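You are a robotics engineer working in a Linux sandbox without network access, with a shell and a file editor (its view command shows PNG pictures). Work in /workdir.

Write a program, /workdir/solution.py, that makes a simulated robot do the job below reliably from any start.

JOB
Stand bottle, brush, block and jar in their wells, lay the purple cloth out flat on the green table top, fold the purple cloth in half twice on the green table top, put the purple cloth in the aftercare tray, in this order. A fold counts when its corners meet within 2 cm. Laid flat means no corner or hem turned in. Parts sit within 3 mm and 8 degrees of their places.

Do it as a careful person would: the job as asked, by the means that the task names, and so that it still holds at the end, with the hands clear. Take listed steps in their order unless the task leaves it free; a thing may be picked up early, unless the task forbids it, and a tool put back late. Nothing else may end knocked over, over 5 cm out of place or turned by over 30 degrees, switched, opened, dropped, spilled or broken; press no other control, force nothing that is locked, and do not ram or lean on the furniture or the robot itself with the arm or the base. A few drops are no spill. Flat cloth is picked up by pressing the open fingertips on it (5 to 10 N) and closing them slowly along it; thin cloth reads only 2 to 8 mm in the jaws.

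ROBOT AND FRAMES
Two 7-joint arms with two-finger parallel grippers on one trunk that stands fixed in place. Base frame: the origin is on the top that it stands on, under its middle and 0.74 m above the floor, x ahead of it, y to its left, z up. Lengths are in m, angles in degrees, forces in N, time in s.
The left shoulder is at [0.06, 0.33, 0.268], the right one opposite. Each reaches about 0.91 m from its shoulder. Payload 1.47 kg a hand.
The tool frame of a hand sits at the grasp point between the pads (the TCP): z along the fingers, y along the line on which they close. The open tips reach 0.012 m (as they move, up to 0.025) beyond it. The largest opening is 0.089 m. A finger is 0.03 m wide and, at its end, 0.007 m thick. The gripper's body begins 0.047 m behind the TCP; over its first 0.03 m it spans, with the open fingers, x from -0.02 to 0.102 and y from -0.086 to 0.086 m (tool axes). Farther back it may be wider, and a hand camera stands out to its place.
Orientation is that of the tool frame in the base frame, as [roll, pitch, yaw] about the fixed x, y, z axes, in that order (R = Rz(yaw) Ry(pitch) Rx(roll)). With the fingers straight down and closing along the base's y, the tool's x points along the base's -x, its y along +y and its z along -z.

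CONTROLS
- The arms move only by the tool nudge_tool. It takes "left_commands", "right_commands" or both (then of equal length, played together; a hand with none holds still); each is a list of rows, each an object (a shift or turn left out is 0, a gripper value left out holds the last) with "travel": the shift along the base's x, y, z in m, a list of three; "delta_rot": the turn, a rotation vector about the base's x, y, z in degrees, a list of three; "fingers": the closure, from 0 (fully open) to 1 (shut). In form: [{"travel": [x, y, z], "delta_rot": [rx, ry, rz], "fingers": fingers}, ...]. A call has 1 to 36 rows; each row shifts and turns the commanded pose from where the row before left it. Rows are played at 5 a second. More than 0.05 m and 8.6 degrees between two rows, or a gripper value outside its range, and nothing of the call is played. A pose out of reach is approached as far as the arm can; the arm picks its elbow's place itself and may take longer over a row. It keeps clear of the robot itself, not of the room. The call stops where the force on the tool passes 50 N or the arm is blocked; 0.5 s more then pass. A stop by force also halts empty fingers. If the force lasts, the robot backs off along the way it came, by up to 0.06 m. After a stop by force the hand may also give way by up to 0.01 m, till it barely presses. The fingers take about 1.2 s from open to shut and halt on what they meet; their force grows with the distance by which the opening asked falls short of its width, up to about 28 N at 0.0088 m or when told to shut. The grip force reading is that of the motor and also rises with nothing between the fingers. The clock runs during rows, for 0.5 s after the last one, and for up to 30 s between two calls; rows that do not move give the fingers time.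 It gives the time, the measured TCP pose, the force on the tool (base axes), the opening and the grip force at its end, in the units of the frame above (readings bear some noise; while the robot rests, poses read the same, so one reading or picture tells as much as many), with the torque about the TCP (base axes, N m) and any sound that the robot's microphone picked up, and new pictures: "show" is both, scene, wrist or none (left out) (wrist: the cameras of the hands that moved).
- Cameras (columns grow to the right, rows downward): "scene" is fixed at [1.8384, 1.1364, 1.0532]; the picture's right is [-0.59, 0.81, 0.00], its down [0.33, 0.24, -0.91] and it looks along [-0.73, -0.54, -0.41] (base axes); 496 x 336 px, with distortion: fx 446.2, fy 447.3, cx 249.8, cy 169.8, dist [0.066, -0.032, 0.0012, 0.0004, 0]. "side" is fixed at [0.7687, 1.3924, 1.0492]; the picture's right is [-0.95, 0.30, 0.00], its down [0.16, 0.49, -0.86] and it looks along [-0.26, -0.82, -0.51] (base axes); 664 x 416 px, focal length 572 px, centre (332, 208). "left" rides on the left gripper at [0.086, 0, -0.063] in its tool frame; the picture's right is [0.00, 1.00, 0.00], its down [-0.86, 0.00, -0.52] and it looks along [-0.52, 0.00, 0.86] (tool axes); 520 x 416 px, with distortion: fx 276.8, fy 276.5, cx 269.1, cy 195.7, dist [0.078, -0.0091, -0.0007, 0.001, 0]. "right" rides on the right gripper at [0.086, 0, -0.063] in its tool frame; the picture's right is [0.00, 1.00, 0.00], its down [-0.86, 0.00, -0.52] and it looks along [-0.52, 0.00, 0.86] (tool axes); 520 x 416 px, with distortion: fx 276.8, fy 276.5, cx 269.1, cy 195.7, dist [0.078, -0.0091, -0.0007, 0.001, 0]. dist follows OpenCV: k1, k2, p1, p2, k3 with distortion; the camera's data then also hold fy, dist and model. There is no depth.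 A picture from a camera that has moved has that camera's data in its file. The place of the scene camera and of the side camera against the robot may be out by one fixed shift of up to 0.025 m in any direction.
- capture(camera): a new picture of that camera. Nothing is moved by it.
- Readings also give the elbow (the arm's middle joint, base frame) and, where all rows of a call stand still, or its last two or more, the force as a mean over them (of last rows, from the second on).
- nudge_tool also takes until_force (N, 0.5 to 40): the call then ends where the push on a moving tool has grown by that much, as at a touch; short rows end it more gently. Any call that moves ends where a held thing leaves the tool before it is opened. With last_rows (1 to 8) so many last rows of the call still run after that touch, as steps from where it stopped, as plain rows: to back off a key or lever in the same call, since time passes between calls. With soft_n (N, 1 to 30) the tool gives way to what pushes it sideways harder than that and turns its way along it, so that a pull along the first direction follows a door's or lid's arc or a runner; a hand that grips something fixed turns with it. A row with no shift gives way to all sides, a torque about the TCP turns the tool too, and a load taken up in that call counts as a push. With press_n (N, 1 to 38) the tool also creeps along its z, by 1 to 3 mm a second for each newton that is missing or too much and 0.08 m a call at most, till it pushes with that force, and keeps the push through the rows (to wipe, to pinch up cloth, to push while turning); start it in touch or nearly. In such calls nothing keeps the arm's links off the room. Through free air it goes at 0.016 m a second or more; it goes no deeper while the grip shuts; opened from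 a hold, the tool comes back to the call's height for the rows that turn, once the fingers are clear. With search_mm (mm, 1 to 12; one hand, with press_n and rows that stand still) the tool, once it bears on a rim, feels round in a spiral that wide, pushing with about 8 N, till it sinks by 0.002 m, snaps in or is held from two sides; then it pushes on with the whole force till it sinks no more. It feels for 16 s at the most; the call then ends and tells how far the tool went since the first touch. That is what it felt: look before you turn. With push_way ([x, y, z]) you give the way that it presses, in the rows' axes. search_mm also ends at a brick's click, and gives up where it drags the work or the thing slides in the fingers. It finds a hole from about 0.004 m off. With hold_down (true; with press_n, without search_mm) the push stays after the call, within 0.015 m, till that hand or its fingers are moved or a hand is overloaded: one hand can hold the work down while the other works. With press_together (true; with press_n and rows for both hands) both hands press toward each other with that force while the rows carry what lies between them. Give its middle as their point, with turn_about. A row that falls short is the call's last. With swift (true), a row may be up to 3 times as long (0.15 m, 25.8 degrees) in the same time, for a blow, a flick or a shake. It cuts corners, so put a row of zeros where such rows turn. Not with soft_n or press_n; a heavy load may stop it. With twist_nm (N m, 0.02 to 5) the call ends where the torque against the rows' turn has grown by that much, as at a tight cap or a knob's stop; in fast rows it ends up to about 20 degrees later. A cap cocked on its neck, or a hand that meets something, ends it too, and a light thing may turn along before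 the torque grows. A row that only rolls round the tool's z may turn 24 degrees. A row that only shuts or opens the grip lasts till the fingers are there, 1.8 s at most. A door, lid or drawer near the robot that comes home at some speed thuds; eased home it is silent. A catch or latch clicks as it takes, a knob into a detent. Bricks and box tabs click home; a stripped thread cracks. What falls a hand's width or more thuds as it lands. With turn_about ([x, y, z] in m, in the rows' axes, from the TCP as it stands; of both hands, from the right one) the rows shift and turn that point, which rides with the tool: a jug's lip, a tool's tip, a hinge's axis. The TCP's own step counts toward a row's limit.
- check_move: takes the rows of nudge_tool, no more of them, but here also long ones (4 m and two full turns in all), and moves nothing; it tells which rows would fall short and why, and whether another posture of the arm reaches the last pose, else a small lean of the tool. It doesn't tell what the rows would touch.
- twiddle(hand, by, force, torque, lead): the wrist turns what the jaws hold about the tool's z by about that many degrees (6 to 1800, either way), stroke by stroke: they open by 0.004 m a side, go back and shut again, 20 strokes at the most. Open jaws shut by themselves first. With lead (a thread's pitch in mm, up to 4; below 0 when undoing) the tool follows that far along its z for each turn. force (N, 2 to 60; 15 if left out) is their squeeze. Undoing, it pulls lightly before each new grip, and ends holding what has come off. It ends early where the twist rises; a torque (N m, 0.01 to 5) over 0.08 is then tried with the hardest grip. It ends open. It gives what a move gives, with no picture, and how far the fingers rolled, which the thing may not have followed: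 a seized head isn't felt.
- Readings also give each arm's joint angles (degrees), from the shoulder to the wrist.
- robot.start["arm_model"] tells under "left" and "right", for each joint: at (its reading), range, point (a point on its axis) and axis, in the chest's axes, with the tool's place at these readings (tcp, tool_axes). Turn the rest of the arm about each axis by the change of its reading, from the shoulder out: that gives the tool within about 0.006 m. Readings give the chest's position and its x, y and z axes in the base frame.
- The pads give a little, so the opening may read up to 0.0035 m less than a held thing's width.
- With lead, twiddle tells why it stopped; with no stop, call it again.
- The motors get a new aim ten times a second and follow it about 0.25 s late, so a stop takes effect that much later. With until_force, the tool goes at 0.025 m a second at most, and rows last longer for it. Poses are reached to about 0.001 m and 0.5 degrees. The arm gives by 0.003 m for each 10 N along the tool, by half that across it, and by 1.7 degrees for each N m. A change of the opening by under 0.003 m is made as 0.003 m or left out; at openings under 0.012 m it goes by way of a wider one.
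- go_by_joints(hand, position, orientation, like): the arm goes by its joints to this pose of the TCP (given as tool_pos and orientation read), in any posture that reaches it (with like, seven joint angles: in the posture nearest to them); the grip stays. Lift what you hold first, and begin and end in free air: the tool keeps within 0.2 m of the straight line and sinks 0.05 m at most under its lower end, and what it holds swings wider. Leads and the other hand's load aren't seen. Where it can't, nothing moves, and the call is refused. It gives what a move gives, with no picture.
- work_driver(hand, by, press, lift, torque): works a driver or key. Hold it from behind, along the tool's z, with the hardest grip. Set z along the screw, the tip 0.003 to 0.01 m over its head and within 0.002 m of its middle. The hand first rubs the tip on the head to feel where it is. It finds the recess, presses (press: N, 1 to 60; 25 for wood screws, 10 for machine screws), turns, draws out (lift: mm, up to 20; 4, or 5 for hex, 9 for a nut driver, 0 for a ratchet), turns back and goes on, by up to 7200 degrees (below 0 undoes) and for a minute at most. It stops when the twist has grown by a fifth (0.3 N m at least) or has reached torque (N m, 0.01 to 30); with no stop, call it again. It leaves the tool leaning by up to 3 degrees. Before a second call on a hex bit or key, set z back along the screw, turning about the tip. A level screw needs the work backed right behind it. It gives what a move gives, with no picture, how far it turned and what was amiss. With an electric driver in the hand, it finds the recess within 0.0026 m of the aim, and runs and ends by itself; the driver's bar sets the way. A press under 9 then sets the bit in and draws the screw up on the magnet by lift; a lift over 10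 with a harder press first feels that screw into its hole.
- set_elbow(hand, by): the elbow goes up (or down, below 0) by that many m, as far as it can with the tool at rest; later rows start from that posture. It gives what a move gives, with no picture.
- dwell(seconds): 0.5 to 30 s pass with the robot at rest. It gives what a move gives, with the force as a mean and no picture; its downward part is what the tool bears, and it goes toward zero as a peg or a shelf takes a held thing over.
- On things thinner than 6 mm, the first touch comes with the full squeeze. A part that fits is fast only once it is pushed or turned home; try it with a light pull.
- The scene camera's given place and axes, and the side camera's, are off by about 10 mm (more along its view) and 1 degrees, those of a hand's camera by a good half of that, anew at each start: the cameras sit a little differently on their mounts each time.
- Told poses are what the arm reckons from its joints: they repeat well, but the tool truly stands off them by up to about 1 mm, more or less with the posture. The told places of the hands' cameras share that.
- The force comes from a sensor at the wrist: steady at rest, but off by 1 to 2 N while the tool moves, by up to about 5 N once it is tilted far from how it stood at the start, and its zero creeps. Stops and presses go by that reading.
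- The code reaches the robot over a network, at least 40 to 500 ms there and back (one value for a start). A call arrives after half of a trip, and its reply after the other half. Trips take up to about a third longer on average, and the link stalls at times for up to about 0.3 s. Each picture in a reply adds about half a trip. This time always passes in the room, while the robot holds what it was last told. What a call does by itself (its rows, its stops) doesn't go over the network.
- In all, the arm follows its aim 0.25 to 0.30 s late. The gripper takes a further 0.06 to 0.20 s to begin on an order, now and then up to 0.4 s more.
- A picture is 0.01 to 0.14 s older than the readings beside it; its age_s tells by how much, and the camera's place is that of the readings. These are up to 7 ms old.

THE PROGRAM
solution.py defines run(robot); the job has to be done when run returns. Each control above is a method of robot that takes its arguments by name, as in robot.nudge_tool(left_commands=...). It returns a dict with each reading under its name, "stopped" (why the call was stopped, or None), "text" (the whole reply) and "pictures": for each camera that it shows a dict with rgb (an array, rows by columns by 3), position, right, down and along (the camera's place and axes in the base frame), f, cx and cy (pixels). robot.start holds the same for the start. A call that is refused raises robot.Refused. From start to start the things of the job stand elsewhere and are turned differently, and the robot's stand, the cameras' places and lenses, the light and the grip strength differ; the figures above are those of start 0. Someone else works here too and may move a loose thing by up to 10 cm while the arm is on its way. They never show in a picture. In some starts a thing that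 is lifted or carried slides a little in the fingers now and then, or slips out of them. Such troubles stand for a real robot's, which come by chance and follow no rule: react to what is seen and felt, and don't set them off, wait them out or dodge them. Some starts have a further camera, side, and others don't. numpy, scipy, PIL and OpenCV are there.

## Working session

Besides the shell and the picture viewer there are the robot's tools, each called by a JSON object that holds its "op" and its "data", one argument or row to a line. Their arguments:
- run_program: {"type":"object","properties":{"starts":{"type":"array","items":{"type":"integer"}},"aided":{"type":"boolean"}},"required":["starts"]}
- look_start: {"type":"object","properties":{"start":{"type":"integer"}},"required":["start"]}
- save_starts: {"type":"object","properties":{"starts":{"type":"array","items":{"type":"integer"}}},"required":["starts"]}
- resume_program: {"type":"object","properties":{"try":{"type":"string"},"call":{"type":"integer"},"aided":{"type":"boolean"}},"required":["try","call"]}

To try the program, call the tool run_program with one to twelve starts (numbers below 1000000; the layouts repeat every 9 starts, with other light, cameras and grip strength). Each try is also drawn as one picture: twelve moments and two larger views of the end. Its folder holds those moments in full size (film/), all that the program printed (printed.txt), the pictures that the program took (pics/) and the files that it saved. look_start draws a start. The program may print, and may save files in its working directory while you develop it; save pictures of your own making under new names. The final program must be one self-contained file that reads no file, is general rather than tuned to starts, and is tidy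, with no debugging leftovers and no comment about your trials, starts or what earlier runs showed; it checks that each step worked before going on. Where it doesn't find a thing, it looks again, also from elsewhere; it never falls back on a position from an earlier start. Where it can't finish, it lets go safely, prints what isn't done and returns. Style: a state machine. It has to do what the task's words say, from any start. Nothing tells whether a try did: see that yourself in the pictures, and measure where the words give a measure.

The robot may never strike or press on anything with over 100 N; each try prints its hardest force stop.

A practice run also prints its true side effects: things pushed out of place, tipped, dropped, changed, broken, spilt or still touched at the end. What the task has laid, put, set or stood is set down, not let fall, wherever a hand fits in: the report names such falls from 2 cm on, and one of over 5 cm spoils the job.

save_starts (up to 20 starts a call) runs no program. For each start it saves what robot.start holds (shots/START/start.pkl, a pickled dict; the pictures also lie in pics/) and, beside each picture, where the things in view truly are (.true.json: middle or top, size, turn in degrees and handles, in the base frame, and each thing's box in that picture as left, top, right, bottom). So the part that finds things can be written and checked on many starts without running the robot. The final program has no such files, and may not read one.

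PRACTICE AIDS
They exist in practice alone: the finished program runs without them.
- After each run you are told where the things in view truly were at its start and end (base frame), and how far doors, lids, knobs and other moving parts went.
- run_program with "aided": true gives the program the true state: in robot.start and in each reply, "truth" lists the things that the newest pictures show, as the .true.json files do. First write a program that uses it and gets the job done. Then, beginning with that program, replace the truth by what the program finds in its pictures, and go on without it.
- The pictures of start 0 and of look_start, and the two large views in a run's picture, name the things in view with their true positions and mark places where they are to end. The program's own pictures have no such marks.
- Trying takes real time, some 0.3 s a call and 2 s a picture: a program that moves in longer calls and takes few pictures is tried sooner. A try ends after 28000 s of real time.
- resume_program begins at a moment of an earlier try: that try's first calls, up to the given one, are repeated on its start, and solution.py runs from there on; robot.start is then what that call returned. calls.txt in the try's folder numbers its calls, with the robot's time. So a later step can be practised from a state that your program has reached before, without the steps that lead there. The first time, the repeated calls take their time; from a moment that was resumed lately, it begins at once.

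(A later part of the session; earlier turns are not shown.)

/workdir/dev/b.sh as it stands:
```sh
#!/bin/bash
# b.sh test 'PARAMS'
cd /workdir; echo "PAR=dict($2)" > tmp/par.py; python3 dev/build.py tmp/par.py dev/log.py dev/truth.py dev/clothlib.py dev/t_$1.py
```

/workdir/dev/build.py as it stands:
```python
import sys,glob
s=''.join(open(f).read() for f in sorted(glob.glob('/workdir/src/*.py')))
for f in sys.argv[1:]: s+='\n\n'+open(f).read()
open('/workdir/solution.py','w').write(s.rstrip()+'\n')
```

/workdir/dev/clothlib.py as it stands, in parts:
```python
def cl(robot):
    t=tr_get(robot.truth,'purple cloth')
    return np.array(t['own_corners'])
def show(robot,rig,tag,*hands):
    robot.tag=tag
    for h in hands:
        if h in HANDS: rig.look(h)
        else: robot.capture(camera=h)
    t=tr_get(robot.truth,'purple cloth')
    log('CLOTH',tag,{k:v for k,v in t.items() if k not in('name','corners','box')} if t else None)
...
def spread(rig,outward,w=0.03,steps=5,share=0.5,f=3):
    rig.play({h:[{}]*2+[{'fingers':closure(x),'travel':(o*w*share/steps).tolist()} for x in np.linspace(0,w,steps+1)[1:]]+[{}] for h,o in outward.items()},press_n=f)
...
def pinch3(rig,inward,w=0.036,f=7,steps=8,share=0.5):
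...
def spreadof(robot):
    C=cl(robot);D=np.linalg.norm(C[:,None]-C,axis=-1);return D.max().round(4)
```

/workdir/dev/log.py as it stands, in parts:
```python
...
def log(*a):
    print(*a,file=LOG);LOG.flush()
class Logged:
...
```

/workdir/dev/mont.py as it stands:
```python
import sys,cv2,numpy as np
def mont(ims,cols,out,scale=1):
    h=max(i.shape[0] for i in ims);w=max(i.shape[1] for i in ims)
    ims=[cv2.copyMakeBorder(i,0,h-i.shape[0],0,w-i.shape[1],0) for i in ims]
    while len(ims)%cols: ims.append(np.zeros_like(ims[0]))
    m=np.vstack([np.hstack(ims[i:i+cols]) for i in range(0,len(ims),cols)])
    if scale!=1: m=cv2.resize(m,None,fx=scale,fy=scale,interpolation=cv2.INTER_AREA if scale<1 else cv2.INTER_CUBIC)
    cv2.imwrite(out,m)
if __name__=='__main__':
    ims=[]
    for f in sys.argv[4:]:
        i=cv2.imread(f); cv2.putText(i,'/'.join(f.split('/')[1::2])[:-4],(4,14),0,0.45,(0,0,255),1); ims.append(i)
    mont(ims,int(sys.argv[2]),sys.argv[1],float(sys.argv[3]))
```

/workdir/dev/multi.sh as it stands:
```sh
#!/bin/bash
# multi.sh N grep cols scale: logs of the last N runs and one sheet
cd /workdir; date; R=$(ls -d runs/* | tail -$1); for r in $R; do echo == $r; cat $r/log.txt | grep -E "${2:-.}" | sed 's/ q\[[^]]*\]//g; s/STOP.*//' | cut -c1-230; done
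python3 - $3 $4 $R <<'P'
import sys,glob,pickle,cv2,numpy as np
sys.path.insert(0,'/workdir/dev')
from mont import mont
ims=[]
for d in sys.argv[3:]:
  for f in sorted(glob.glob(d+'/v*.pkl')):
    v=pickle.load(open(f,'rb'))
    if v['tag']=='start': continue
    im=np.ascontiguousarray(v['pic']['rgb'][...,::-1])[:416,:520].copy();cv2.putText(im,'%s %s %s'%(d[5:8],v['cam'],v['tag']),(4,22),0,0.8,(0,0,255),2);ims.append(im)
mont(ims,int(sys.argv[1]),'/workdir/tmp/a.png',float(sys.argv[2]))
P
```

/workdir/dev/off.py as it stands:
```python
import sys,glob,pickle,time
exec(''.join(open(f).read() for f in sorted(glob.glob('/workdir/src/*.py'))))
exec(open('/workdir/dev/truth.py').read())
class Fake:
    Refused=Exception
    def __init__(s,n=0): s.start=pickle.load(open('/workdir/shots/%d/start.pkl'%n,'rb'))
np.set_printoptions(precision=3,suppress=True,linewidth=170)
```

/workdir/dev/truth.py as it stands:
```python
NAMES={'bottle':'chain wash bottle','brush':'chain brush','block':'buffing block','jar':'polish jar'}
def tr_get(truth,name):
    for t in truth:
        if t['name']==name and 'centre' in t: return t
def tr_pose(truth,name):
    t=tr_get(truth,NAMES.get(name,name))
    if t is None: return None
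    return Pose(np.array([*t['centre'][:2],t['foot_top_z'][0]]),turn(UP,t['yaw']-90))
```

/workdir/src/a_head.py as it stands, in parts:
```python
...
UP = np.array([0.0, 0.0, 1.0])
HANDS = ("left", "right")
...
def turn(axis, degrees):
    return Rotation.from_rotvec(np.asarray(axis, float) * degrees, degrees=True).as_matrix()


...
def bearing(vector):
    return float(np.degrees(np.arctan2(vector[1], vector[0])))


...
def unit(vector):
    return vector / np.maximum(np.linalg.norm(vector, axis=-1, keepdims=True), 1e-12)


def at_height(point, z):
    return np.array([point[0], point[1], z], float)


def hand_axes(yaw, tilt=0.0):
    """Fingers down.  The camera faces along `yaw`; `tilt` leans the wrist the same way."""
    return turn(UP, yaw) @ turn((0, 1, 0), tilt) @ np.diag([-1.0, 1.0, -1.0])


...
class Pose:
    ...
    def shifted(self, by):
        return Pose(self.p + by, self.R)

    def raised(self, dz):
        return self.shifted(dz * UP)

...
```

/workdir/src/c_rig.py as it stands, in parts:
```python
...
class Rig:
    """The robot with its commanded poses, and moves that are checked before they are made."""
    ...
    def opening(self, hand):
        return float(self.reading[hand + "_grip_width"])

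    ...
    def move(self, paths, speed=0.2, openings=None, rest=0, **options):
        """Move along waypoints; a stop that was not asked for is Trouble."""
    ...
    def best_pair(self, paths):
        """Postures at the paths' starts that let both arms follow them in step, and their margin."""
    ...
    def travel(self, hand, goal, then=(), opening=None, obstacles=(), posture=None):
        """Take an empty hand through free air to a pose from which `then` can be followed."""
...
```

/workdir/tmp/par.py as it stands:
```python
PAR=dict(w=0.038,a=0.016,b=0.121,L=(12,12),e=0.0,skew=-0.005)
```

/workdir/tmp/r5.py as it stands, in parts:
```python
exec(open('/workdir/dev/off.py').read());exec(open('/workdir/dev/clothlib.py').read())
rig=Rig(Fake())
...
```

{"op": "resume_program", "data": {
  "try": "022_start0",
  "call": 161,
  "aided": true
}}

```text
start 0: the program ran to its end; ended at 350 s after 19 calls; force stops 0; side effects: none; picture: runs/030_start0/film.png
truly, at the start (base frame, m): aftercare tray middle [0.339, -0.394, 0.014], turned 86.0 degrees; chain wash bottle middle [0.187, -0.213, 0.04], turned 103.0 degrees; chain brush middle [0.267, -0.153, 0.038], turned 98.0 degrees; buffing block middle [0.357, -0.254, 0.03], turned 100.0 degrees; polish jar middle [0.466, -0.193, 0.021], turned 91.0 degrees; purple cloth middle [0.341, 0.232, 0.013], its own corners [[0.457, 0.168, 0.001], [0.467, 0.328, 0.003], [0.196, 0.3, 0.001], [0.206, 0.143, 0.007]], 62% lying open; green table top top [0.185, -0.072, 0.0], turned -90.0 degrees; aftercare tray top [0.371, -0.396, 0.004], turned -94.0 degrees; wooden tray middle [0.228, 0.145, 0.009], turned 85.0 degrees
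truly, at the end (base frame, m): aftercare tray middle [0.338, -0.395, 0.014], turned 85.0 degrees; chain wash bottle middle [0.241, -0.455, 0.044], turned 57.0 degrees; chain brush middle [0.245, -0.412, 0.042], turned 78.0 degrees; buffing block middle [0.247, -0.375, 0.034], turned 86.0 degrees; purple cloth middle [0.416, -0.179, 0.005], its own corners [[0.342, -0.126, 0.001], [0.346, -0.114, 0.002], [0.357, -0.107, 0.001], [0.353, -0.11, 0.009]], 27% lying open; green table top top [0.185, -0.072, 0.0], turned -90.0 degrees; aftercare tray top [0.37, -0.398, 0.004], turned -95.0 degrees; wooden tray middle [0.228, 0.145, 0.009], turned 85.0 degrees
```

```bash
cd /workdir && dev/b.sh f4 "w=0.038,a=0.016,b=0.121,L=(12,12),e=0.0,skew=-0.005"
```

```text
(no output)
```

{"op": "resume_program", "data": {
  "try": "022_start0",
  "call": 161,
  "aided": true
}}

```text
start 0: the program ran to its end; ended at 350 s after 18 calls; force stops 0; side effects: none; picture: runs/031_start0/film.png
truly, at the start (base frame, m): aftercare tray middle [0.339, -0.394, 0.014], turned 86.0 degrees; chain wash bottle middle [0.187, -0.213, 0.04], turned 103.0 degrees; chain brush middle [0.267, -0.153, 0.038], turned 98.0 degrees; buffing block middle [0.357, -0.254, 0.03], turned 100.0 degrees; polish jar middle [0.466, -0.193, 0.021], turned 91.0 degrees; purple cloth middle [0.341, 0.232, 0.013], its own corners [[0.457, 0.168, 0.001], [0.467, 0.328, 0.003], [0.196, 0.3, 0.001], [0.206, 0.143, 0.007]], 62% lying open; green table top top [0.185, -0.072, 0.0], turned -90.0 degrees; aftercare tray top [0.371, -0.396, 0.004], turned -94.0 degrees; wooden tray middle [0.228, 0.145, 0.009], turned 85.0 degrees
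truly, at the end (base frame, m): aftercare tray middle [0.338, -0.395, 0.014], turned 85.0 degrees; chain wash bottle middle [0.241, -0.455, 0.044], turned 57.0 degrees; chain brush middle [0.245, -0.412, 0.042], turned 78.0 degrees; purple cloth middle [0.432, -0.167, 0.006], its own corners [[0.336, -0.128, 0.001], [0.448, -0.142, 0.001], [0.431, -0.065, 0.002], [0.356, -0.109, 0.003]], 32% lying open; green table top top [0.185, -0.072, 0.0], turned -90.0 degrees; aftercare tray top [0.37, -0.398, 0.004], turned -95.0 degrees; wooden tray middle [0.228, 0.145, 0.009], turned 85.0 degrees
```

```bash
cd /workdir && dev/multi.sh 3 "CLOTH [pua]|SPREAD|^0|l p.* r p" 6 0.6
```

```text
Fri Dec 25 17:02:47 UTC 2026
== runs/029_start0
0.039029331420786184
  #7 326s nudge {'press_n': 7} l p[0.371, -0.1358, 0.0276] F[-1.2, 1.3, 7.9] w0.0384 r p[0.4816, -0.1355, 0.0296] F[-1.4, -1.3, 8.7] w0.0389  
  #8 335s nudge {'press_n': 7} l p[0.3719, -0.1355, 0.0283] F[-0.2, 0.1, 6.1] w0.0023 r p[0.4814, -0.1333, 0.0303] F[-0.4, 1.0, 8.0] w0.0048  
  #9 337s nudge  l p[0.3701, -0.1341, 0.0296] F[0.5, 0.1, 0.4] w0.0023 r p[0.4798, -0.1355, 0.0329] F[-0.6, -0.6, 1.3] w0.0021  
CLOTH pinched {'centre': [0.418, -0.13, 0.004], 'top_z': 0.019, 'own_corners': [[0.354, -0.257, 0.002], [0.359, -0.26, 0.001], [0.356, -0.008, 0.001], [0.351, -0.013, 0.008]], 'lies_open': 0.45}
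  #12 341s nudge  l p[0.3716, -0.0242, 0.1702] F[0.6, 0.0, 0.2] w0.0023 r p[0.4826, -0.0256, 0.1745] F[-1.0, -0.1, -0.1] w0.0016  
CLOTH up {'centre': [0.422, -0.025, 0.09], 'top_z': 0.159, 'own_corners': [[0.352, -0.049, 0.03], [0.369, -0.036, 0.015], [0.369, -0.016, 0.014], [0.36, -0.008, 0.024]], 'lies_open': 0.1}
  #15 346s nudge  l p[0.3701, -0.2287, 0.0352] F[0.8, 0.1, 0.7] w0.0023 r p[0.4811, -0.2303, 0.0387] F[-1.3, -0.1, 0.5] w0.0016  
  #16 348s nudge  l p[0.3698, -0.2433, 0.0342] F[-0.4, 0.1, 0.1] w0.0304 r p[0.4818, -0.2455, 0.0388] F[0.1, 0.0, 0.1] w0.0304  
  #17 350s nudge  l p[0.3704, -0.2436, 0.0849] F[-0.5, 0.1, -0.1] w0.0304 r p[0.4812, -0.2449, 0.0885] F[-0.2, -0.1, 0.1] w0.0304  
CLOTH away {'centre': [0.419, -0.177, 0.006], 'top_z': 0.026, 'own_corners': [[0.346, -0.131, 0.001], [0.371, -0.11, 0.002], [0.355, -0.102, 0.001], [0.347, -0.109, 0.009]], 'lies_open': 0.28}
SPREAD 0.0327 {'w': 0.038, 'a': 0.016, 'b': 0.116, 'L': (0, 26), 'e': 0.0}
== runs/030_start0
0.03853857197189925
  #7 326s nudge {'press_n': 7} l p[0.3663, -0.135, 0.0299] F[-1.7, 1.0, 8.2] w0.0384 r p[0.4811, -0.1347, 0.0274] F[-1.0, -0.9, 7.8] w0.0389  
  #8 335s nudge {'press_n': 7} l p[0.3671, -0.1355, 0.0301] F[-0.3, -0.1, 7.5] w0.0044 r p[0.4816, -0.1341, 0.0282] F[-0.5, 1.2, 6.0] w0.0039  
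  #9 336s nudge  l p[0.3656, -0.1334, 0.0309] F[-0.2, -0.3, 0.4] w0.0039 r p[0.48, -0.135, 0.0302] F[0.2, -0.2, 0.1] w0.0039  
CLOTH pinched {'centre': [0.417, -0.135, 0.003], 'top_z': 0.022, 'own_corners': [[0.345, -0.256, 0.003], [0.347, -0.26, 0.001], [0.359, -0.01, 0.001], [0.354, -0.014, 0.008]], 'lies_open': 0.46}
  #12 340s nudge  l p[0.3669, -0.0244, 0.1728] F[-0.3, 0.0, -0.2] w0.0039 r p[0.482, -0.025, 0.1737] F[-0.1, -0.4, 0.1] w0.0039  
CLOTH up {'centre': [0.419, -0.026, 0.089], 'top_z': 0.163, 'own_corners': [[0.349, -0.037, 0.024], [0.352, -0.036, 0.019], [0.367, -0.013, 0.018], [0.358, -0.005, 0.029]], 'lies_open': 0.08}
  #15 345s nudge  l p[0.3659, -0.229, 0.0369] F[0.1, 0.3, 1.2] w0.0039 r p[0.4805, -0.2302, 0.0379] F[-0.1, -0.2, 0.9] w0.0039  
  #16 347s nudge  l p[0.3655, -0.2443, 0.0371] F[-0.3, 0.1, 0.2] w0.0299 r p[0.4807, -0.2452, 0.0376] F[0.1, 0.0, 0.0] w0.0297  
  #17 349s nudge  l p[0.3652, -0.244, 0.0865] F[-0.4, 0.0, -0.1] w0.0299 r p[0.4808, -0.2452, 0.0872] F[-0.3, -0.2, 0.0] w0.0297  
CLOTH away {'centre': [0.416, -0.179, 0.005], 'top_z': 0.022, 'own_corners': [[0.342, -0.126, 0.001], [0.346, -0.114, 0.002], [0.357, -0.107, 0.001], [0.353, -0.11, 0.009]], 'lies_open': 0.27}
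SPREAD 0.0242 {'w': 0.038, 'a': 0.016, 'b': 0.121, 'L': (12, 12), 'e': 0.0}
== runs/031_start0
0.03571451428514577
  #6 327s nudge {'press_n': 7} l p[0.367, -0.1356, 0.0295] F[-1.4, 0.3, 6.5] w0.0384 r p[0.4812, -0.1289, 0.0277] F[-0.8, -0.3, 7.7] w0.0389  
  #7 335s nudge {'press_n': 7} l p[0.3684, -0.1363, 0.0299] F[0.5, -0.6, 7.4] w0.0023 r p[0.4813, -0.1291, 0.0284] F[0.3, 0.5, 6.0] w0.0048  
  #8 336s nudge  l p[0.3672, -0.134, 0.0312] F[0.0, -0.1, 0.3] w0.0023 r p[0.4797, -0.1299, 0.0309] F[0.1, -0.2, 0.1] w0.0039  
CLOTH pinched {'centre': [0.418, -0.131, 0.003], 'top_z': 0.024, 'own_corners': [[0.342, -0.252, 0.003], [0.346, -0.256, 0.001], [0.368, 0.001, 0.001], [0.357, -0.012, 0.009]], 'lies_open': 0.47}
  #11 341s nudge  l p[0.3658, -0.0238, 0.1735] F[-0.3, 0.0, 0.0] w0.0023 r p[0.4822, -0.0203, 0.1727] F[0.0, -0.3, 0.0] w0.0039  
CLOTH up {'centre': [0.435, -0.025, 0.079], 'top_z': 0.163, 'own_corners': [[0.349, -0.034, 0.025], [0.433, -0.075, 0.001], [0.43, -0.003, 0.001], [0.359, -0.002, 0.028]], 'lies_open': 0.12}
  #14 346s nudge  l p[0.3641, -0.229, 0.0373] F[-0.2, 0.1, 0.0] w0.0023 r p[0.481, -0.2246, 0.0372] F[0.1, 0.0, 1.5] w0.0039  
  #15 347s nudge  l p[0.3645, -0.2439, 0.0373] F[-0.4, 0.0, 0.0] w0.0297 r p[0.481, -0.2401, 0.0368] F[0.0, 0.0, 0.4] w0.0304  
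  #16 350s nudge  l p[0.3643, -0.2437, 0.0872] F[-0.6, 0.0, -0.2] w0.0297 r p[0.4806, -0.24, 0.0868] F[0.2, -0.2, 0.1] w0.0304  
CLOTH away {'centre': [0.432, -0.167, 0.006], 'top_z': 0.033, 'own_corners': [[0.336, -0.128, 0.001], [0.448, -0.142, 0.001], [0.431, -0.065, 0.002], [0.356, -0.109, 0.003]], 'lies_open': 0.32}
SPREAD 0.114 {'w': 0.038, 'a': 0.016, 'b': 0.121, 'L': (12, 12), 'e': 0.0, 'skew': -0.005}
```

View /workdir/tmp/a.png

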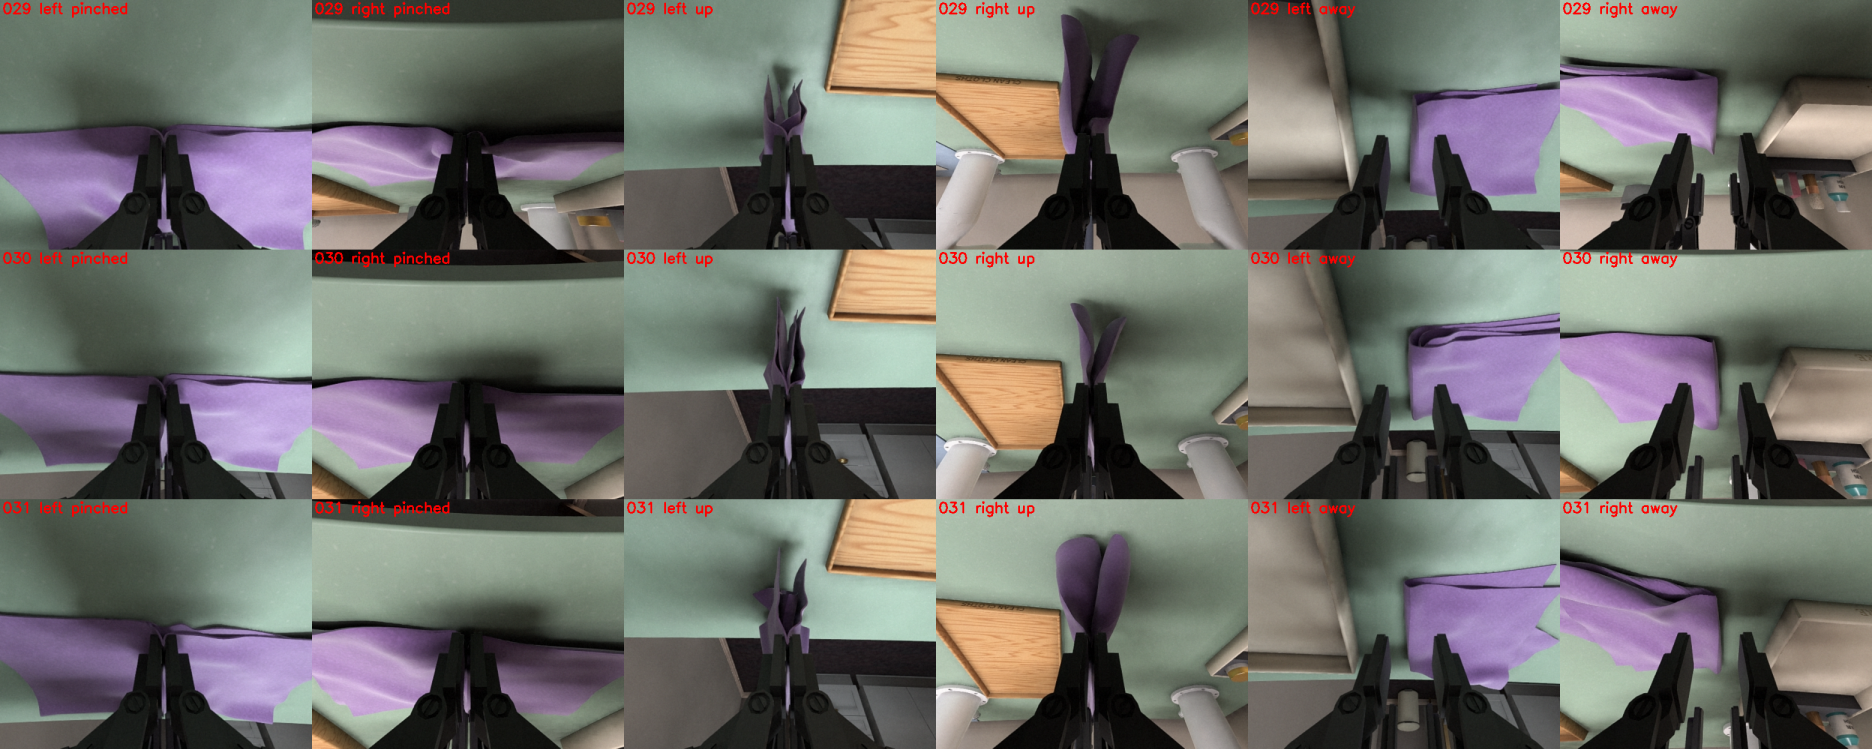

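```bash
cd /workdir && cat > tmp/reach.py <<'E'
exec(open('/workdir/dev/off.py').read());exec(open('/workdir/dev/clothlib.py').read())
rig=Rig(Fake(0))
print(rig.arms['left'].range)
def bar3(c,s,pitch,lean):
    out={}
    for h,k,yaw in (('left',1,-90),('right',-1,90)):
        R=turn((0,1,0),pitch)@hand_axes(yaw,-lean)
        out[h]=Pose(np.array(c,float)+k*s/2*np.array([0,1,0])-R[:,2]*0.0255,R)
    return out
for y in (-0.17,-0.1,-0.05):
  for pitch in (30,45,60,75):
    way=[bar3((0.56,y,0.08),0.104,pitch,13),bar3((0.543,y,0.0),0.104,pitch,13),bar3((0.51,y,0.08),0.104,pitch*0.7,13),bar3((0.40,y,0.13),0.104,0,13),bar3((0.29,y,0.02),0.104,-20,13)]
    P={h:[p[h] for p in way] for h in HANDS}
    q,m=rig.best_pair(P);print(y,pitch,round(m,3),q and {h:v.round() for h,v in q.items()})
for first in HANDS:
  for ya in (0,180):
    for yb in (0,180):
      def B(y,z):
        o=HANDS[1-HANDS.index(first)]
        return {first:Pose(np.array([0.262,y,z+0.0255]),hand_axes(ya)),o:Pose(np.array([0.509,y,z+0.0255]),hand_axes(yb))}
      way=[B(-0.13,0.15),B(-0.13,0),B(-0.13,0.15),B(-0.24,0.14),B(-0.04,0.0)]
      P={h:[p[h] for p in way] for h in HANDS}
      q,m=rig.best_pair(P);print(first,ya,yb,round(m,3),q and {h:v.round() for h,v in q.items()})
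E
python3 tmp/reach.py
```

```text
[[-175.  175.]
 [-116.  118.]
 [-175.  175.]
 [  -3.  181.]
 [-175.  175.]
 [ -95.  178.]
 [-175.  175.]]
-0.17 30 -1.0 None
-0.17 45 -1.0 None
-0.17 60 -1.0 None
-0.17 75 -1.0 None
-0.1 30 0.017 {'left': array([ 36.,  66., -27.,  40.,  47., 102., 112.]), 'right': array([-17.,  51.,  42.,  76.,  -9.,  87., 116.])}
-0.1 45 -1.0 None
-0.1 60 -1.0 None
-0.1 75 -1.0 None
-0.05 30 0.021 {'left': array([ 43.,  62., -44.,  54.,  57., 104., 101.]), 'right': array([ 43.,  57., -50.,  69.,  53., 103.,  87.])}
-0.05 45 -1.0 None
-0.05 60 -1.0 None
-0.05 75 -1.0 None
left 0 0 0.031 {'left': array([  53.,    9.,   14.,  115.,   -3.,   56., -112.]), 'right': array([ -9.,  52.,  65.,  77., 133., -80.,  55.])}
left 0 180 0.045 {'left': array([  53.,    9.,   14.,  115.,   -3.,   56., -112.]), 'right': array([-37.,  16.,  66., 117., -18.,  58.,  37.])}
left 180 0 0.007 {'left': array([ 64.,   9.,   2., 115.,  -0.,  56.,  67.]), 'right': array([ -9.,  52.,  65.,  77., 133., -80.,  55.])}
left 180 180 0.045 {'left': array([ 64.,   9.,   2., 115.,  -0.,  56.,  67.]), 'right': array([-37.,  16.,  66., 117., -18.,  58.,  37.])}
right 0 0 -1.0 {'left': array([  42.,   37.,    6.,   73.,   -4.,   70., -132.]), 'right': array([-48.,  19., 105., 130., 158., -57.,  71.])}
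right 0 180 -1.0 {'left': array([ 61.,  39., -23.,  73.,  15.,  71.,  38.]), 'right': array([-48.,  19., 105., 130., 158., -57.,  71.])}
right 180 0 -1.0 {'left': array([  42.,   37.,    6.,   73.,   -4.,   70., -132.]), 'right': array([ 27., -36.,  17., 156.,  12.,  59.,  35.])}
right 180 180 -1.0 {'left': array([ 61.,  39., -23.,  73.,  15.,  71.,  38.]), 'right': array([ 27., -36.,  17., 156.,  12.,  59.,  35.])}
```

```bash
cd /workdir && cat > dev/t_f5.py <<'E'
def run(robot):
    robot=Logged(robot);rig=Rig(robot)
    show(robot,rig,'start','right')
    C=cl(robot);w=PAR['w'];Y=np.array([0,1.,0])
    O=unit(at_height(C[2]+C[3]-C[0]-C[1],0));X=np.cross(O,UP)
    cor=at_height(C[2],0)-(PAR['inset']+w/2)*O
    pts={'left':cor+PAR['a']*X,'right':cor+PAR['b']*X};b=bearing(X)
    def B(c,e=PAR['e'],roll=0):
        out={}
        for h,k,yaw,L in (('left',-1,0,PAR['L'][0]),('right',1,180,PAR['L'][1])):
            R=turn(X,roll)@hand_axes(b+yaw,-L)
            out[h]=Pose(pts[h]+c-k*e/2*X-R[:,2]*0.0255+UP*0.015*abs(np.sin(np.radians(L))),R)
        return out
    way=[B(0.15*UP,0),B(0.014*UP,0),B(-0.03*O+0.05*UP),B(-0.12*O+0.2*UP),B(-0.1*O+0.275*UP),B(0.01*O+0.275*UP),B(-0.02*O+0.245*UP),B(-0.07*O+0.225*UP),B(-0.15*O+0.17*UP),B(-0.2*O+0.125*UP),B(-0.08*O+0.01*UP)]
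    P={h:[p[h] for p in way] for h in HANDS}
    q,m=rig.best_pair(P);log(m)
    for h in ('right','left'):
        rig.travel(h,P[h][1],P[h][2:] if 0 else [],opening=w,posture=q[h])
    pinch3(rig,{h:-O for h in HANDS},w,steps=8,f=PAR.get('f',7))
    show(robot,rig,'pinched','left','right')
    rig.move({h:P[h][2:6] for h in HANDS},0.1,rest=2)
    show(robot,rig,'up','left','right')
    rig.move({h:P[h][6:10] for h in HANDS},0.1,rest=2)
    show(robot,rig,'half','left','right')
    F=cl(robot);free=at_height((F[0]+F[1])/2,0)
    g=free-(PAR['inset']+w)*O-(at_height(C[2],0)-(PAR['inset']+w/2)*O);log('goal',g)
    way=[B(g-0.06*O+0.095*UP),B(g-0.015*O+0.04*UP),B(g+0.002*O+0.02*UP),B(g+0.007*UP)]
    rig.move({h:[p[h] for p in way] for h in HANDS},0.08,rest=2)
    show(robot,rig,'down','left','right')
    spread(rig,{h:O for h in HANDS},w)
    rig.move({h:[rig.aim[h].raised(0.05)] for h in HANDS},0.06,rest=2)
    show(robot,rig,'away','left','right')
    log('SPREAD',spreadof(robot),PAR)
E
dev/b.sh f5 "w=0.036,inset=0.004,a=0.014,b=0.118,L=(12,12),e=0.001"
```

```text
(no output)
```

{"op": "resume_program", "data": {
  "try": "022_start0",
  "call": 161,
  "aided": true
}}

```text
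start 0: the program ran to its end; ended at 351 s after 24 calls; force stops 0; side effects: none; picture: runs/032_start0/film.png
truly, at the start (base frame, m): aftercare tray middle [0.339, -0.394, 0.014], turned 86.0 degrees; chain wash bottle middle [0.187, -0.213, 0.04], turned 103.0 degrees; chain brush middle [0.267, -0.153, 0.038], turned 98.0 degrees; buffing block middle [0.357, -0.254, 0.03], turned 100.0 degrees; polish jar middle [0.466, -0.193, 0.021], turned 91.0 degrees; purple cloth middle [0.341, 0.232, 0.013], its own corners [[0.457, 0.168, 0.001], [0.467, 0.328, 0.003], [0.196, 0.3, 0.001], [0.206, 0.143, 0.007]], 62% lying open; green table top top [0.185, -0.072, 0.0], turned -90.0 degrees; aftercare tray top [0.371, -0.396, 0.004], turned -94.0 degrees; wooden tray middle [0.228, 0.145, 0.009], turned 85.0 degrees
truly, at the end (base frame, m): aftercare tray middle [0.338, -0.395, 0.014], turned 85.0 degrees; chain wash bottle middle [0.241, -0.455, 0.044], turned 57.0 degrees; buffing block middle [0.247, -0.375, 0.034], turned 86.0 degrees; polish jar middle [0.252, -0.327, 0.025], turned 91.0 degrees; purple cloth middle [0.469, -0.114, 0.01], its own corners [[0.359, -0.075, 0.001], [0.441, -0.024, 0.001], [0.484, -0.088, 0.011], [0.411, -0.071, 0.003]], 29% lying open; green table top top [0.185, -0.072, 0.0], turned -90.0 degrees; aftercare tray top [0.37, -0.398, 0.004], turned -95.0 degrees; wooden tray middle [0.228, 0.145, 0.009], turned 85.0 degrees
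```

```bash
cd /workdir && dev/multi.sh 1 "CLOTH|SPREAD|^0|l p.* r p|goal" 4 0.8
```

```text
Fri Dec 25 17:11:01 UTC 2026
== runs/032_start0
CLOTH start {'centre': [0.418, -0.132, 0.002], 'top_z': 0.014, 'own_corners': [[0.351, -0.272, 0.002], [0.355, -0.274, 0.001], [0.358, 0.007, 0.001], [0.353, 0.003, 0.008]], 'lies_open': 0.51}
0.02999814460602372
  #7 327s nudge {'press_n': 7} l p[0.3678, -0.0167, 0.0293] F[-1.4, 0.3, 6.6] w0.0361 r p[0.4814, -0.0155, 0.0282] F[-1.1, -1.2, 7.8] w0.0368  
  #8 329s nudge {'press_n': 7} l p[0.3692, -0.0335, 0.0295] F[0.1, 1.3, 5.8] w0.0023 r p[0.4813, -0.0314, 0.0285] F[0.0, 1.2, 6.9] w0.0037  
  #9 330s nudge  l p[0.3677, -0.0333, 0.0321] F[0.0, -0.1, 0.4] w0.0023 r p[0.4802, -0.034, 0.0304] F[0.1, -0.5, -0.4] w0.0037  
CLOTH pinched {'centre': [0.42, -0.136, 0.003], 'top_z': 0.02, 'own_corners': [[0.355, -0.273, 0.002], [0.359, -0.274, 0.001], [0.361, -0.002, 0.007], [0.355, -0.033, 0.009]], 'lies_open': 0.47}
  #12 336s nudge  l p[0.367, -0.0049, 0.3026] F[-0.2, -0.1, 0.0] w0.0023 r p[0.4803, -0.0056, 0.3029] F[0.0, -0.6, -0.1] w0.0037  
CLOTH up {'centre': [0.438, -0.006, 0.167], 'top_z': 0.292, 'own_corners': [[0.377, 0.002, 0.03], [0.435, 0.01, 0.01], [0.429, 0.049, 0.21], [0.355, -0.004, 0.28]], 'lies_open': 0.11}
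  #15 341s nudge  l p[0.3655, -0.2152, 0.1531] F[-0.2, 0.1, 0.1] w0.0023 r p[0.479, -0.216, 0.1536] F[0.0, -0.2, -0.3] w0.0037  
CLOTH half {'centre': [0.443, -0.159, 0.049], 'top_z': 0.142, 'own_corners': [[0.369, -0.055, 0.001], [0.451, -0.02, 0.001], [0.415, -0.161, 0.063], [0.353, -0.214, 0.13]], 'lies_open': 0.36}
goal [ 0.05183814 -0.06249927  0.        ]
  #18 346s nudge  l p[0.4197, -0.0772, 0.0355] F[0.3, 0.2, 0.2] w0.0023 r p[0.5329, -0.0779, 0.0348] F[-0.7, -0.7, 0.9] w0.0037  
CLOTH down {'centre': [0.468, -0.114, 0.009], 'top_z': 0.032, 'own_corners': [[0.36, -0.073, 0.001], [0.444, -0.025, 0.001], [0.485, -0.09, 0.008], [0.407, -0.076, 0.012]], 'lies_open': 0.27}
  #21 348s nudge {'press_n': 3} l p[0.4196, -0.0591, 0.0339] F[-0.5, 0.1, 0.0] w0.0357 r p[0.5318, -0.0601, 0.0292] F[-0.3, -0.2, 0.7] w0.0363  
  #22 351s nudge  l p[0.4204, -0.0592, 0.0838] F[-0.2, -0.1, -0.1] w0.0357 r p[0.5316, -0.0604, 0.0786] F[0.1, -0.2, 0.1] w0.0363  
CLOTH away {'centre': [0.469, -0.114, 0.01], 'top_z': 0.031, 'own_corners': [[0.359, -0.075, 0.001], [0.441, -0.024, 0.001], [0.484, -0.088, 0.011], [0.411, -0.071, 0.003]], 'lies_open': 0.29}
SPREAD 0.1261 {'w': 0.036, 'inset': 0.004, 'a': 0.014, 'b': 0.118, 'L': (12, 12), 'e': 0.001}
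```

View /workdir/tmp/a.png

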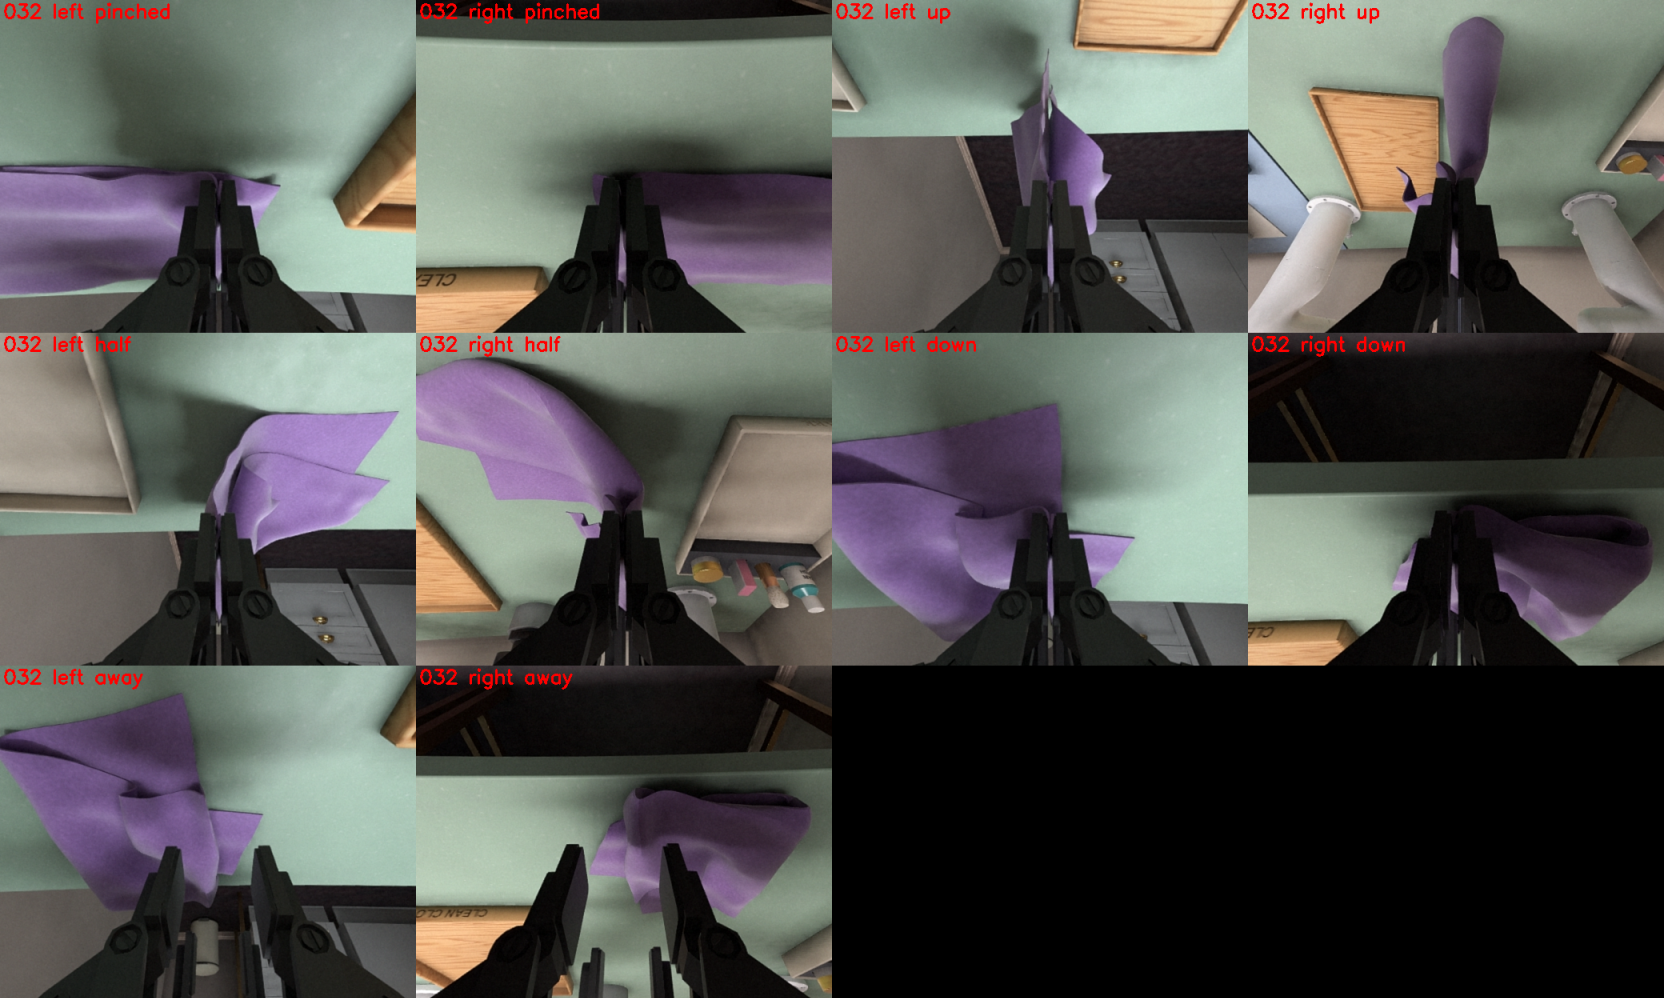

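```bash
cd /workdir && cat > dev/t_g1.py <<'E'
def run(robot):
    robot=Logged(robot);rig=Rig(robot)
    show(robot,rig,'start','right')
    for n,T in enumerate(PAR['T']):
        C=cl(robot);w=T.get('w',0.036)
        Y=unit(at_height(C[2]+C[3]-C[0]-C[1],0));X=np.cross(Y,UP);b=bearing(X)
        O={'left':Y,'right':-Y};idx={'left':(2,3),'right':(1,0)};P={}
        for h in HANDS:
            bot,top=C[idx[h][0]],C[idx[h][1]]
            log(h,'bottom protrudes end %.4f side %.4f'%((bot-top)@O[h],(top-bot)@X))
            if np.linalg.norm(bot-top)>0.02: return
            c=at_height(bot,0)+T.get('a',0.014)*X-(T.get('inset',0.004)+w/2)*O[h]
            R=turn(np.cross(UP,O[h]),T.get('tilt',0))@hand_axes(b)
            P[h]=Pose(c-R[:,2]*0.0255,R)
        if n==0:
            q,m=rig.best_pair({h:[P[h].raised(0.15),P[h]] for h in HANDS})
            for h in ('right','left'): rig.travel(h,P[h].raised(0.014),opening=w,posture=q[h])
        else: rig.move({h:[P[h].raised(0.014)] for h in HANDS},0.08,openings={h:w for h in HANDS},rest=3)
        pinch3(rig,{h:-O[h] for h in HANDS},w,steps=T.get('steps',8),f=T.get('f',7),share=T.get('share',0.5))
        show(robot,rig,'pinched','left','right')
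        base={h:Pose(at_height(rig.aim[h].p,P[h].p[2]),P[h].R) for h in HANDS}
        rig.move({h:[base[h].shifted(0.05*UP-0.008*O[h])] for h in HANDS},0.08,rest=2)
        show(robot,rig,'up','left','right')
        log('RES',T,[(round(rig.opening(h),4),(cl(robot)[list(idx[h]),2]*1000).round()) for h in HANDS])
        rig.move({h:[base[h].shifted(0.015*UP+0.002*O[h]),base[h].shifted(0.004*UP+0.001*O[h])] for h in HANDS},0.08,rest=2)
        spread(rig,O,w)
        rig.move({h:[rig.aim[h].raised(0.04)] for h in HANDS},0.08,rest=1)
        show(robot,rig,'away','left','right')
E
dev/b.sh g1 "T=[dict(inset=0.007,a=0.016),dict(inset=0.007,a=0.016,f=10)]"
```

```text
(no output)
```

{"op": "resume_program", "data": {
  "try": "022_start0",
  "call": 161,
  "aided": true
}}

```text
start 0: the program ran to its end; ended at 342 s after 19 calls; force stops 0; side effects: none; picture: runs/033_start0/film.png
truly, at the start (base frame, m): aftercare tray middle [0.339, -0.394, 0.014], turned 86.0 degrees; chain wash bottle middle [0.187, -0.213, 0.04], turned 103.0 degrees; chain brush middle [0.267, -0.153, 0.038], turned 98.0 degrees; buffing block middle [0.357, -0.254, 0.03], turned 100.0 degrees; polish jar middle [0.466, -0.193, 0.021], turned 91.0 degrees; purple cloth middle [0.341, 0.232, 0.013], its own corners [[0.457, 0.168, 0.001], [0.467, 0.328, 0.003], [0.196, 0.3, 0.001], [0.206, 0.143, 0.007]], 62% lying open; green table top top [0.185, -0.072, 0.0], turned -90.0 degrees; aftercare tray top [0.371, -0.396, 0.004], turned -94.0 degrees; wooden tray middle [0.228, 0.145, 0.009], turned 85.0 degrees
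truly, at the end (base frame, m): aftercare tray middle [0.338, -0.395, 0.014], turned 85.0 degrees; chain wash bottle middle [0.241, -0.455, 0.044], turned 57.0 degrees; purple cloth middle [0.416, -0.131, 0.003], its own corners [[0.345, -0.264, 0.001], [0.366, -0.258, 0.001], [0.352, 0.007, 0.001], [0.351, 0.003, 0.006]], 51% lying open; green table top top [0.185, -0.072, 0.0], turned -90.0 degrees; aftercare tray top [0.37, -0.398, 0.004], turned -95.0 degrees; wooden tray middle [0.228, 0.145, 0.009], turned 85.0 degrees
```

```bash
cd /workdir && dev/b.sh g1 "T=[dict(inset=-0.004,a=0.014,tilt=5,w=0.042),dict(inset=-0.004,a=0.014,tilt=8,w=0.042)]"
```

```text
(no output)
```

{"op": "resume_program", "data": {
  "try": "022_start0",
  "call": 161,
  "aided": true
}}

```text
start 0: the program ran to its end; ended at 362 s after 36 calls; force stops 0; side effects: none; picture: runs/034_start0/film.png
truly, at the start (base frame, m): aftercare tray middle [0.339, -0.394, 0.014], turned 86.0 degrees; chain wash bottle middle [0.187, -0.213, 0.04], turned 103.0 degrees; chain brush middle [0.267, -0.153, 0.038], turned 98.0 degrees; buffing block middle [0.357, -0.254, 0.03], turned 100.0 degrees; polish jar middle [0.466, -0.193, 0.021], turned 91.0 degrees; purple cloth middle [0.341, 0.232, 0.013], its own corners [[0.457, 0.168, 0.001], [0.467, 0.328, 0.003], [0.196, 0.3, 0.001], [0.206, 0.143, 0.007]], 62% lying open; green table top top [0.185, -0.072, 0.0], turned -90.0 degrees; aftercare tray top [0.371, -0.396, 0.004], turned -94.0 degrees; wooden tray middle [0.228, 0.145, 0.009], turned 85.0 degrees
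truly, at the end (base frame, m): aftercare tray middle [0.338, -0.395, 0.014], turned 85.0 degrees; chain wash bottle middle [0.241, -0.455, 0.044], turned 57.0 degrees; purple cloth middle [0.414, -0.134, 0.004], its own corners [[0.346, -0.25, 0.001], [0.363, -0.247, 0.002], [0.353, -0.015, 0.001], [0.347, -0.013, 0.015]], 47% lying open; green table top top [0.185, -0.072, 0.0], turned -90.0 degrees; aftercare tray top [0.37, -0.398, 0.004], turned -95.0 degrees; wooden tray middle [0.228, 0.145, 0.009], turned 85.0 degrees
```

```bash
cd /workdir && dev/multi.sh 2 "CLOTH [pa]|RES|protr|press_n': [71]" 6 0.6
```

```text
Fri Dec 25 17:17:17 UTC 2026
== runs/033_start0
left bottom protrudes end 0.0040 side -0.0050
right bottom protrudes end 0.0020 side -0.0040
  #7 330s nudge {'press_n': 7} l p[0.3747, -0.0189, 0.0275] F[-1.3, 1.1, 7.8] w0.0361 r p[0.3725, -0.2494, 0.027] F[-1.7, -0.6, 8.3] w0.0363  
  #8 332s nudge {'press_n': 7} l p[0.3754, -0.0362, 0.0282] F[-0.5, 1.4, 7.5] w0.0023 r p[0.3732, -0.2324, 0.0277] F[-0.5, -2.1, 8.0] w0.0064  
CLOTH pinched {'centre': [0.417, -0.131, 0.004], 'top_z': 0.02, 'own_corners': [[0.351, -0.245, 0.002], [0.356, -0.247, 0.001], [0.358, 0.003, 0.001], [0.353, -0.022, 0.003]], 'lies_open': 0.47}
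RES {'inset': 0.007, 'a': 0.016} [(0.0023, array([ 1., 38.])), (0.0064, array([33., 40.]))]
CLOTH away {'centre': [0.416, -0.131, 0.003], 'top_z': 0.015, 'own_corners': [[0.345, -0.264, 0.001], [0.366, -0.258, 0.001], [0.352, 0.007, 0.001], [0.351, 0.003, 0.006]], 'lies_open': 0.51}
left bottom protrudes end 0.0040 side -0.0011
right bottom protrudes end -0.0057 side -0.0211
== runs/034_start0
left bottom protrudes end 0.0040 side -0.0050
right bottom protrudes end 0.0020 side -0.0040
  #8 330s nudge {'press_n': 7} l p[0.3719, -0.0086, 0.0265] F[-2.9, 2.3, 8.8] w0.0428 r p[0.3685, -0.2597, 0.0255] F[-1.7, -1.3, 7.6] w0.0423  
  #9 332s nudge {'press_n': 7} l p[0.3732, -0.0297, 0.0273] F[-0.1, 1.3, 6.3] w0.0069 r p[0.3692, -0.2391, 0.0269] F[-0.2, -1.7, 5.7] w0.0076  
CLOTH pinched {'centre': [0.417, -0.134, 0.005], 'top_z': 0.022, 'own_corners': [[0.35, -0.236, 0.008], [0.359, -0.236, 0.011], [0.357, -0.028, 0.002], [0.354, -0.025, 0.019]], 'lies_open': 0.45}
RES {'inset': -0.004, 'a': 0.014, 'tilt': 5, 'w': 0.042} [(0.0064, array([47., 64.])), (0.0032, array([56., 54.]))]
CLOTH away {'centre': [0.417, -0.134, 0.003], 'top_z': 0.021, 'own_corners': [[0.351, -0.263, 0.003], [0.36, -0.258, 0.005], [0.356, -0.003, 0.001], [0.352, -0.003, 0.01]], 'lies_open': 0.5}
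left bottom protrudes end -0.0000 side -0.0040
right bottom protrudes end -0.0049 side -0.0090
  #24 350s nudge {'press_n': 7} l p[0.3696, -0.017, 0.0278] F[-2.8, 1.7, 7.1] w0.0423 r p[0.3738, -0.2449, 0.0264] F[-1.6, -1.8, 7.1] w0.0428  
  #25 352s nudge {'press_n': 7} l p[0.3706, -0.0386, 0.0272] F[0.0, 1.4, 6.2] w0.0055 r p[0.3745, -0.223, 0.0265] F[0.1, -1.7, 6.1] w0.0071  
CLOTH pinched {'centre': [0.414, -0.135, 0.005], 'top_z': 0.032, 'own_corners': [[0.351, -0.223, 0.005], [0.36, -0.221, 0.015], [0.355, -0.039, 0.005], [0.35, -0.038, 0.011]], 'lies_open': 0.43}
RES {'inset': -0.004, 'a': 0.014, 'tilt': 8, 'w': 0.042} [(0.0048, array([51., 57.])), (0.0064, array([59., 50.]))]
CLOTH away {'centre': [0.414, -0.134, 0.004], 'top_z': 0.02, 'own_corners': [[0.346, -0.25, 0.001], [0.363, -0.247, 0.002], [0.353, -0.015, 0.001], [0.347, -0.013, 0.015]], 'lies_open': 0.47}
```

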